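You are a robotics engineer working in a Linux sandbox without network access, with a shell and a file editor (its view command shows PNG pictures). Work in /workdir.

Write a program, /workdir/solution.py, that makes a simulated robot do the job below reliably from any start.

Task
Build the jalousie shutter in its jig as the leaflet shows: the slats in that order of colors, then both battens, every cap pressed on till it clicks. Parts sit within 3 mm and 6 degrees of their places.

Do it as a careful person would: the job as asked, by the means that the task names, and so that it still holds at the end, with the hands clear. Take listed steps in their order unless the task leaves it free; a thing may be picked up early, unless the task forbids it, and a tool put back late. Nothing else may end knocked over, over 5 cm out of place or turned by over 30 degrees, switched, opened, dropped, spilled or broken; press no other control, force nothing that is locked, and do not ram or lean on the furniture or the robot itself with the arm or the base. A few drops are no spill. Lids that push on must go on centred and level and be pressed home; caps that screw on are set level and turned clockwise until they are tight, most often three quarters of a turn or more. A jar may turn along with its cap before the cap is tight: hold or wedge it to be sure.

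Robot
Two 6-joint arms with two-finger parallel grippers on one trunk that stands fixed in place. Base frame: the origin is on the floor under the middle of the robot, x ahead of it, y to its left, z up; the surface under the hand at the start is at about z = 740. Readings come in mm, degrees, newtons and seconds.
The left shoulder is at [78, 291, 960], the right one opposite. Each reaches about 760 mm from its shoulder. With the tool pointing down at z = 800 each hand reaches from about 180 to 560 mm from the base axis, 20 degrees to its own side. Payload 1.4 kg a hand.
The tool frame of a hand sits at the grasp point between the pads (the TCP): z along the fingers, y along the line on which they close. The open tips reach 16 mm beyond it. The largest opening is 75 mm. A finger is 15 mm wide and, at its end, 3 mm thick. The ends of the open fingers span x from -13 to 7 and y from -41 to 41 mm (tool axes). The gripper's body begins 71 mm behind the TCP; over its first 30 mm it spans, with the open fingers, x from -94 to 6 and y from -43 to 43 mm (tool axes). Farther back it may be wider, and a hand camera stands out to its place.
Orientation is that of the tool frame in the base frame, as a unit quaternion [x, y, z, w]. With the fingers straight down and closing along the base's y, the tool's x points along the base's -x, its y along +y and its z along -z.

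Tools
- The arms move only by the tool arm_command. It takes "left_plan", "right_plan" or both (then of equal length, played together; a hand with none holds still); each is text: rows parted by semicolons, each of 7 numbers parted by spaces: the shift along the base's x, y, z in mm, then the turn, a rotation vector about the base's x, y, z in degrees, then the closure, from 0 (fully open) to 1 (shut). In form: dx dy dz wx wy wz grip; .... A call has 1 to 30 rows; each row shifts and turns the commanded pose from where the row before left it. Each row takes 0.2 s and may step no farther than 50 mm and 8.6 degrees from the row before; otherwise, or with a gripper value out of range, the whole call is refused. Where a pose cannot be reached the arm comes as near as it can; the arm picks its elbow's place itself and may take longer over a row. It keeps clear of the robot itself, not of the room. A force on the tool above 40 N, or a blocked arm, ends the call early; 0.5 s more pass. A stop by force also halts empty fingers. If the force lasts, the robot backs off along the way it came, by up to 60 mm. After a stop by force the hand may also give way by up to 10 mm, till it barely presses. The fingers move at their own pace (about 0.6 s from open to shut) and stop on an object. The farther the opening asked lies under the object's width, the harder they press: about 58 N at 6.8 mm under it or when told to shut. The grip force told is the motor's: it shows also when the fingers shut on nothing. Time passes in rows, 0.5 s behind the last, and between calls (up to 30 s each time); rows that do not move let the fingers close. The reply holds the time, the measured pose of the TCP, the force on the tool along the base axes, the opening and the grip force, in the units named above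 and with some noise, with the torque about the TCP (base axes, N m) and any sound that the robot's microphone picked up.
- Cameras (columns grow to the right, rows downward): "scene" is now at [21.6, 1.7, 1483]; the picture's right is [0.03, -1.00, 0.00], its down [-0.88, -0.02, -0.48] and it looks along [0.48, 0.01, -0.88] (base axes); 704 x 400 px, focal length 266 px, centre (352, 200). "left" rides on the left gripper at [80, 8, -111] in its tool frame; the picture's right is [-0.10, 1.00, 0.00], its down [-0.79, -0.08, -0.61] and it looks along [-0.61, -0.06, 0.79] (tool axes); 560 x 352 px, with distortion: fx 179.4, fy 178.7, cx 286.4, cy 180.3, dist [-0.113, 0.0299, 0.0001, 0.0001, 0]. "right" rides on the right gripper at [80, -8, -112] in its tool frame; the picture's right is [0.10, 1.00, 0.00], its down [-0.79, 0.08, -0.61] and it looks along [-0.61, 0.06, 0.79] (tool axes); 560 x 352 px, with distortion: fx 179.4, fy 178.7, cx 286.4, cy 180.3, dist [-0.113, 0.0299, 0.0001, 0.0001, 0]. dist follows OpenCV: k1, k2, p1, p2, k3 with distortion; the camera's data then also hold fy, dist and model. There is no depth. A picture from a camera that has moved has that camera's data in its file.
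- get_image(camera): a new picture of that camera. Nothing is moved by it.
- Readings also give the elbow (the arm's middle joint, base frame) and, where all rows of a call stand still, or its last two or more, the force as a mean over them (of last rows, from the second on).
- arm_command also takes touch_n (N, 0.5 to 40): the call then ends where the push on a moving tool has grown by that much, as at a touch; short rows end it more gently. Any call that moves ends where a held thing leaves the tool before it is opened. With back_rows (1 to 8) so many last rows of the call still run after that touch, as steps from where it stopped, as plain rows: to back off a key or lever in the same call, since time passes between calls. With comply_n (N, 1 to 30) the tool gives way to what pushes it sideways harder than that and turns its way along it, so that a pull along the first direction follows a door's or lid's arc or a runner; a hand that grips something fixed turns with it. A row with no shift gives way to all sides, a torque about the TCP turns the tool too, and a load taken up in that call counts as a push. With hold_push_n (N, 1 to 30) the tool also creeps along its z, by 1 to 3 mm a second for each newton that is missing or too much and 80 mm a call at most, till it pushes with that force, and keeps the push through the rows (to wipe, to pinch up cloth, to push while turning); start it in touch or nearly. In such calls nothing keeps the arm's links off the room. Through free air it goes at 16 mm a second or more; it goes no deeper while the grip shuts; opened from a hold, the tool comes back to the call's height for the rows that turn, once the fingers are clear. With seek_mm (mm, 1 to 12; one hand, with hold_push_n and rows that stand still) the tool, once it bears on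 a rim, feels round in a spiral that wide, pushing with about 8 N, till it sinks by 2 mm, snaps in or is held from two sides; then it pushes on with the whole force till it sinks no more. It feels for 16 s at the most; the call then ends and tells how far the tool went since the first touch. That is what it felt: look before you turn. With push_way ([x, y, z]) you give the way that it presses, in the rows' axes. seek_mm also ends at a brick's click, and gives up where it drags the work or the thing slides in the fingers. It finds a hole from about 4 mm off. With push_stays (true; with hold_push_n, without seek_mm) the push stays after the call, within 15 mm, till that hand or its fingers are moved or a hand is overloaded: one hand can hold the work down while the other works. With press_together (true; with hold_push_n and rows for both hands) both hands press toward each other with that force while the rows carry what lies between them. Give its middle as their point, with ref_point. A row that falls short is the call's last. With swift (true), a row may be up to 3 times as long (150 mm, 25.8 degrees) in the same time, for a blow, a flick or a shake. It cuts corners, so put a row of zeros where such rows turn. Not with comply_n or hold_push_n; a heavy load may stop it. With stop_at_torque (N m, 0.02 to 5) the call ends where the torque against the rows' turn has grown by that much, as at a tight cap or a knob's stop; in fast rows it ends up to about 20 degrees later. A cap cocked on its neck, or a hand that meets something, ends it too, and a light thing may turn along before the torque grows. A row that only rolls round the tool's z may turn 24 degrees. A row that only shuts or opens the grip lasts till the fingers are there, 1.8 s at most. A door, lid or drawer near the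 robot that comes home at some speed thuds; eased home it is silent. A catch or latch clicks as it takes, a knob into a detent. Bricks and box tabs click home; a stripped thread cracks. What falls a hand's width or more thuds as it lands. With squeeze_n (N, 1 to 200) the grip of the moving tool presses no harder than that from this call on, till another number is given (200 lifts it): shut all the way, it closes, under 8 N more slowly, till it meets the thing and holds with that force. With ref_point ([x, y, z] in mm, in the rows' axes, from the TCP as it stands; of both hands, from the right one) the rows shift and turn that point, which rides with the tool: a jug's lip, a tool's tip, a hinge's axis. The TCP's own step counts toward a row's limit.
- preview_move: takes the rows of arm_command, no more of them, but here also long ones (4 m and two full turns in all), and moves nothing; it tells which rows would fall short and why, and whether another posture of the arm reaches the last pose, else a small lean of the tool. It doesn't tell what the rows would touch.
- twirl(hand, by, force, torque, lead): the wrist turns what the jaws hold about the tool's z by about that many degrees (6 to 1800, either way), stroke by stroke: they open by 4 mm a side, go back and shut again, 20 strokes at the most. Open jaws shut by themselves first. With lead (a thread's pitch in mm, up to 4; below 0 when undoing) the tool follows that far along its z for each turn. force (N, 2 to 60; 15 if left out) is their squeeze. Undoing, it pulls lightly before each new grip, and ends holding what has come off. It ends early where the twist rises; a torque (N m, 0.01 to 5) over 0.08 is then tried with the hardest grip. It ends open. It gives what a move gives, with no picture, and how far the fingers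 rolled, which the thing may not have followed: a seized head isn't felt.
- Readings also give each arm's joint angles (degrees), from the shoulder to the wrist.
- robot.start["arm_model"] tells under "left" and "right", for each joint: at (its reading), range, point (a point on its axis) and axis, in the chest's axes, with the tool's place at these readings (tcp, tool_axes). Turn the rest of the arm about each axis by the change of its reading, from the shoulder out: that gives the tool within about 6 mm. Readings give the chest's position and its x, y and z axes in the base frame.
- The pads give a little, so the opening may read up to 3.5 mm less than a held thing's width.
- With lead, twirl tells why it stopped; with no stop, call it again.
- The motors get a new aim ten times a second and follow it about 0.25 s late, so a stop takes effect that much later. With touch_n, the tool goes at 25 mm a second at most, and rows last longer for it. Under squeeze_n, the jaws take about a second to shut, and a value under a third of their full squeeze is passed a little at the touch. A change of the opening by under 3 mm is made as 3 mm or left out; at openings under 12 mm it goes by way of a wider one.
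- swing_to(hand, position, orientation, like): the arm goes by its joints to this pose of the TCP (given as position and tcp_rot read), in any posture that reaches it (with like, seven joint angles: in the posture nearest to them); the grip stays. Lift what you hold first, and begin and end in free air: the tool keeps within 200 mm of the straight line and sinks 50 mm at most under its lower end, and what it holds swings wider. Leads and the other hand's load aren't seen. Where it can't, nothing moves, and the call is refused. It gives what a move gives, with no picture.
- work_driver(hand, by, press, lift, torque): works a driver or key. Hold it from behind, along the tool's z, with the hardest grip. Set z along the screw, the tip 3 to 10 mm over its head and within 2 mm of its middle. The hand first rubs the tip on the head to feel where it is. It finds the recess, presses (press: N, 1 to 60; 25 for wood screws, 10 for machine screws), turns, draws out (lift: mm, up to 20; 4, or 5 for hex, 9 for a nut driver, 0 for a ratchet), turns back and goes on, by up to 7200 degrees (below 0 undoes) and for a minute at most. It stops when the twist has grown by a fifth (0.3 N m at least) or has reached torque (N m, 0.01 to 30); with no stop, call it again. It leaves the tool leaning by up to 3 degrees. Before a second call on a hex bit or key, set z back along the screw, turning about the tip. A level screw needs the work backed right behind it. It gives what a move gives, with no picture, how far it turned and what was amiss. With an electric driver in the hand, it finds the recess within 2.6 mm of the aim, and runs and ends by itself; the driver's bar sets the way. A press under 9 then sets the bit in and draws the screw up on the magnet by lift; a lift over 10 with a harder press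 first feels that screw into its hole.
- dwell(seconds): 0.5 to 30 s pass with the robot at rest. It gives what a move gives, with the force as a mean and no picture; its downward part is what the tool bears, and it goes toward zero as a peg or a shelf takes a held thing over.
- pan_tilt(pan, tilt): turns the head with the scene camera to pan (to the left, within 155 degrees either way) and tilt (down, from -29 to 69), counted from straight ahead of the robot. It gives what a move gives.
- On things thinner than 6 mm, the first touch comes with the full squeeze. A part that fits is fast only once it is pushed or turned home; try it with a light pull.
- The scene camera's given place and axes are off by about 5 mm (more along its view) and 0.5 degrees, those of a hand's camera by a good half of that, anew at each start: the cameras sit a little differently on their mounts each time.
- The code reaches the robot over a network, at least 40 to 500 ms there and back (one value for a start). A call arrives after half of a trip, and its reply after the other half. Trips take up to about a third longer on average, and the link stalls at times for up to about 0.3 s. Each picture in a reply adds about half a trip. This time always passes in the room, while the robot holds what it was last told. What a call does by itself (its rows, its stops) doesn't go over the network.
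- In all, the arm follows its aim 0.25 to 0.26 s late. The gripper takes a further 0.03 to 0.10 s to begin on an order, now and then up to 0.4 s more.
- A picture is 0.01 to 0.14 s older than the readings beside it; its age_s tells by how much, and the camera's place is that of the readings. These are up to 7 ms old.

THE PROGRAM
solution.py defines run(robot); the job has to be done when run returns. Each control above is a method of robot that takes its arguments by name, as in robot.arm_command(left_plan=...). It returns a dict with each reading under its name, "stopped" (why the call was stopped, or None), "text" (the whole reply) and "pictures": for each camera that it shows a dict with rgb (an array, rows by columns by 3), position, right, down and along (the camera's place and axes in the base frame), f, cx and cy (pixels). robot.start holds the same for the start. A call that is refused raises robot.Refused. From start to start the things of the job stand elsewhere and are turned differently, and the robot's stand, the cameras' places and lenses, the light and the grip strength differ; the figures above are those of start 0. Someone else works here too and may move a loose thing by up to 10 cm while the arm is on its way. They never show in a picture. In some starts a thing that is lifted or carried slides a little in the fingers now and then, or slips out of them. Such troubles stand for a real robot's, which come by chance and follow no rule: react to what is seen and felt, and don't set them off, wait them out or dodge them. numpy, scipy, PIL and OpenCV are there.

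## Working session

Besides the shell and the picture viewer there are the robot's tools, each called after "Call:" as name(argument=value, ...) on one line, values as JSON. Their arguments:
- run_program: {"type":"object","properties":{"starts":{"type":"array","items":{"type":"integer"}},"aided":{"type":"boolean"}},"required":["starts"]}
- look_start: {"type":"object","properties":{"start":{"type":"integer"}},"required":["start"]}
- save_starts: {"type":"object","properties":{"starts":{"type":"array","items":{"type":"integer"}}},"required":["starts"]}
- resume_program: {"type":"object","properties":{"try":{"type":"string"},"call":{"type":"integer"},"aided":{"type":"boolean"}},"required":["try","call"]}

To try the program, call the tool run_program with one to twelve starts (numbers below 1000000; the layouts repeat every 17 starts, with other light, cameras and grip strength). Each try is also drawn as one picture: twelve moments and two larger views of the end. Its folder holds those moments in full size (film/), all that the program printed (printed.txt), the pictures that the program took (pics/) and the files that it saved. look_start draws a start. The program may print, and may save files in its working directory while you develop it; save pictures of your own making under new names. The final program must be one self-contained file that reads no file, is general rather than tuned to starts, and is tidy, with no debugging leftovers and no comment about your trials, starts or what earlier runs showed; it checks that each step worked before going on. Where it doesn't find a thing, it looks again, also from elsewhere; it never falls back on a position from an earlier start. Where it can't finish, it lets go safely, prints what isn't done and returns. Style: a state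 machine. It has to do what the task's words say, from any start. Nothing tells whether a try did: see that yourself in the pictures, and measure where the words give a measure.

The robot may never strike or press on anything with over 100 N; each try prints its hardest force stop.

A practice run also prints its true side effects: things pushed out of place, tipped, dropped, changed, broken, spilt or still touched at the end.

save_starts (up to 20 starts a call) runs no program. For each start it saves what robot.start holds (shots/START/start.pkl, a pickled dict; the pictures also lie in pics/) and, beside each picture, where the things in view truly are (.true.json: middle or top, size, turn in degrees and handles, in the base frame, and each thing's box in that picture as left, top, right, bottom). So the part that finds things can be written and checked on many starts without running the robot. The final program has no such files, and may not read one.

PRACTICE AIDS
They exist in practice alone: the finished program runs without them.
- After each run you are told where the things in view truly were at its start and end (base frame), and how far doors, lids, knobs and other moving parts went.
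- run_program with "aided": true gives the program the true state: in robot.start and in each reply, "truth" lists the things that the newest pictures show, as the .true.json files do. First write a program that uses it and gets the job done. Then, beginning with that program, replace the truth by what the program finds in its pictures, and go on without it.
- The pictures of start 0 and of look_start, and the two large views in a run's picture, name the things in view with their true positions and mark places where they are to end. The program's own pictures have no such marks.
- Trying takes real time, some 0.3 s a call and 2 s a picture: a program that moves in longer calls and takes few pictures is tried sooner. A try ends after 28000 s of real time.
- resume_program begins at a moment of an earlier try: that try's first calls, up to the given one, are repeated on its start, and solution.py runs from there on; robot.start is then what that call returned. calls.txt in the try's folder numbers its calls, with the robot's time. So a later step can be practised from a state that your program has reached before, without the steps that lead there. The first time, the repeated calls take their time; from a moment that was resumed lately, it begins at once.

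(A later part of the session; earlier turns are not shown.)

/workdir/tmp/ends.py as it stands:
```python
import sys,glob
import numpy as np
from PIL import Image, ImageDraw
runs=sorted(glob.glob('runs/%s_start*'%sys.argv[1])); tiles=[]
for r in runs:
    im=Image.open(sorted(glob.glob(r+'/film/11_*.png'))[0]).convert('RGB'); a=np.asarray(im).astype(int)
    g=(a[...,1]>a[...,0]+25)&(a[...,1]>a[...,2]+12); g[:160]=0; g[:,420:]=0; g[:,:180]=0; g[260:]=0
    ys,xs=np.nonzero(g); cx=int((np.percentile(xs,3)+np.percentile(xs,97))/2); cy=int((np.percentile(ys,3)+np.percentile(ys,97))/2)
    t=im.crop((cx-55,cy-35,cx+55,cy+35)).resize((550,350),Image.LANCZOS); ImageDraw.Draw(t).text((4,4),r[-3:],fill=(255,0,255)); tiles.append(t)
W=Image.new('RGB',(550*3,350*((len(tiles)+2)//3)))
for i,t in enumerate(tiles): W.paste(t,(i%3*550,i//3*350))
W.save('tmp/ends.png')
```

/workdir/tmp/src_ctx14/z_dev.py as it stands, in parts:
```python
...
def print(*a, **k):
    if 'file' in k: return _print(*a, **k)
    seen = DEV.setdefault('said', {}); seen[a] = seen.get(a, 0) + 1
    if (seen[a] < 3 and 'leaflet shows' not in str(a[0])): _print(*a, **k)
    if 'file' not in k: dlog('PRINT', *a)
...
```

```bash
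cd /workdir; cmp solution.py tmp/final_v5.py && cmp solution.py runs/047_start305/solution.py && echo "solution.py is the version that was run"; python3 tmp/ends.py 047; python3 pm.py 047_start305 560 783 8 0.42
```

```text
solution.py is the version that was run
```

View /workdir/tmp/ends.png

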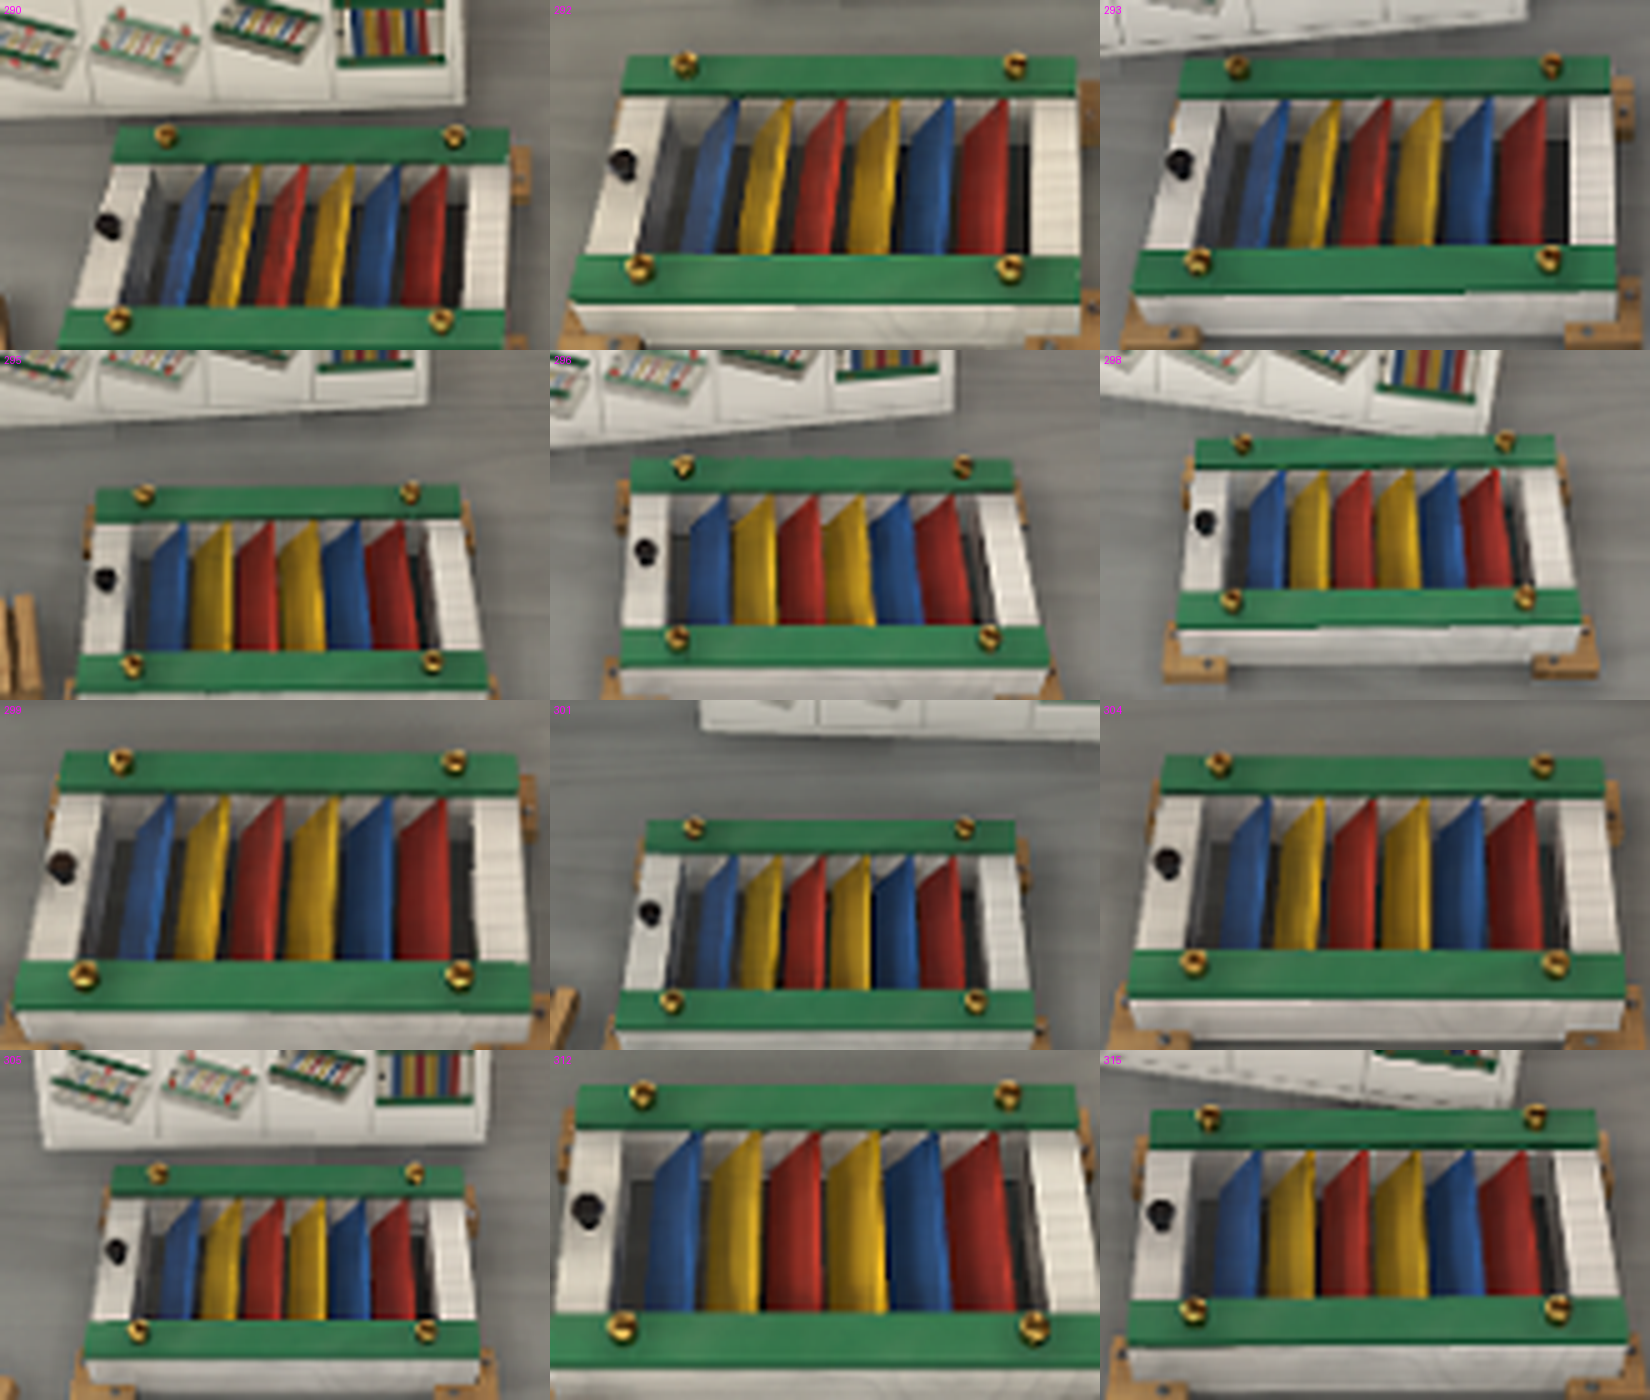

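View /workdir/tmp/z.png

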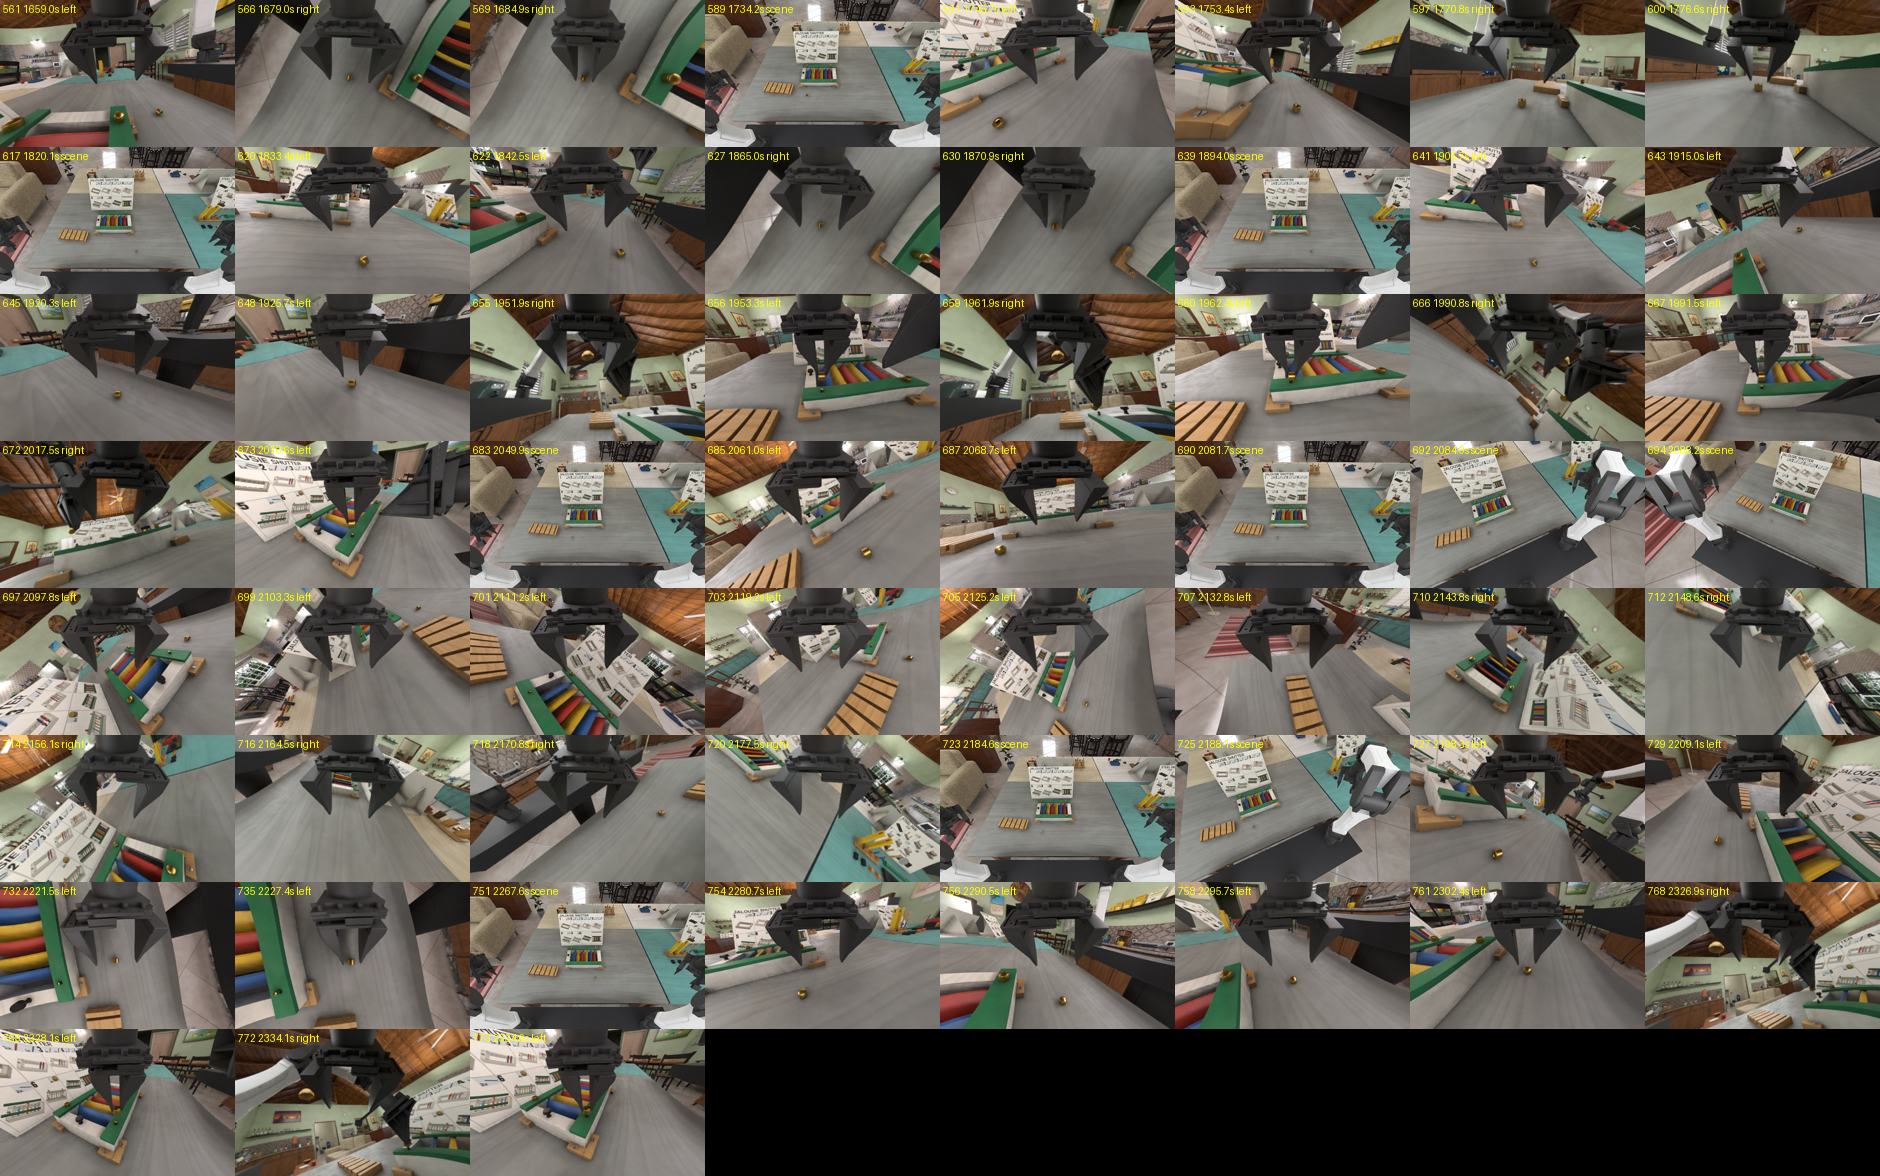

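```bash
cd /workdir && cmp solution.py tmp/final_v5.py && echo identical && python3 -c "import ast;ast.parse(open('solution.py').read());print('parses')" && wc -l solution.py && grep -nE "open\(|pickle|truth|imwrite|imread|np\.save|np\.load|\.save\(" solution.py | head -20; grep -n "^def run" solution.py
```

```text
identical
parses
2465 solution.py
2464:def run(robot):
```

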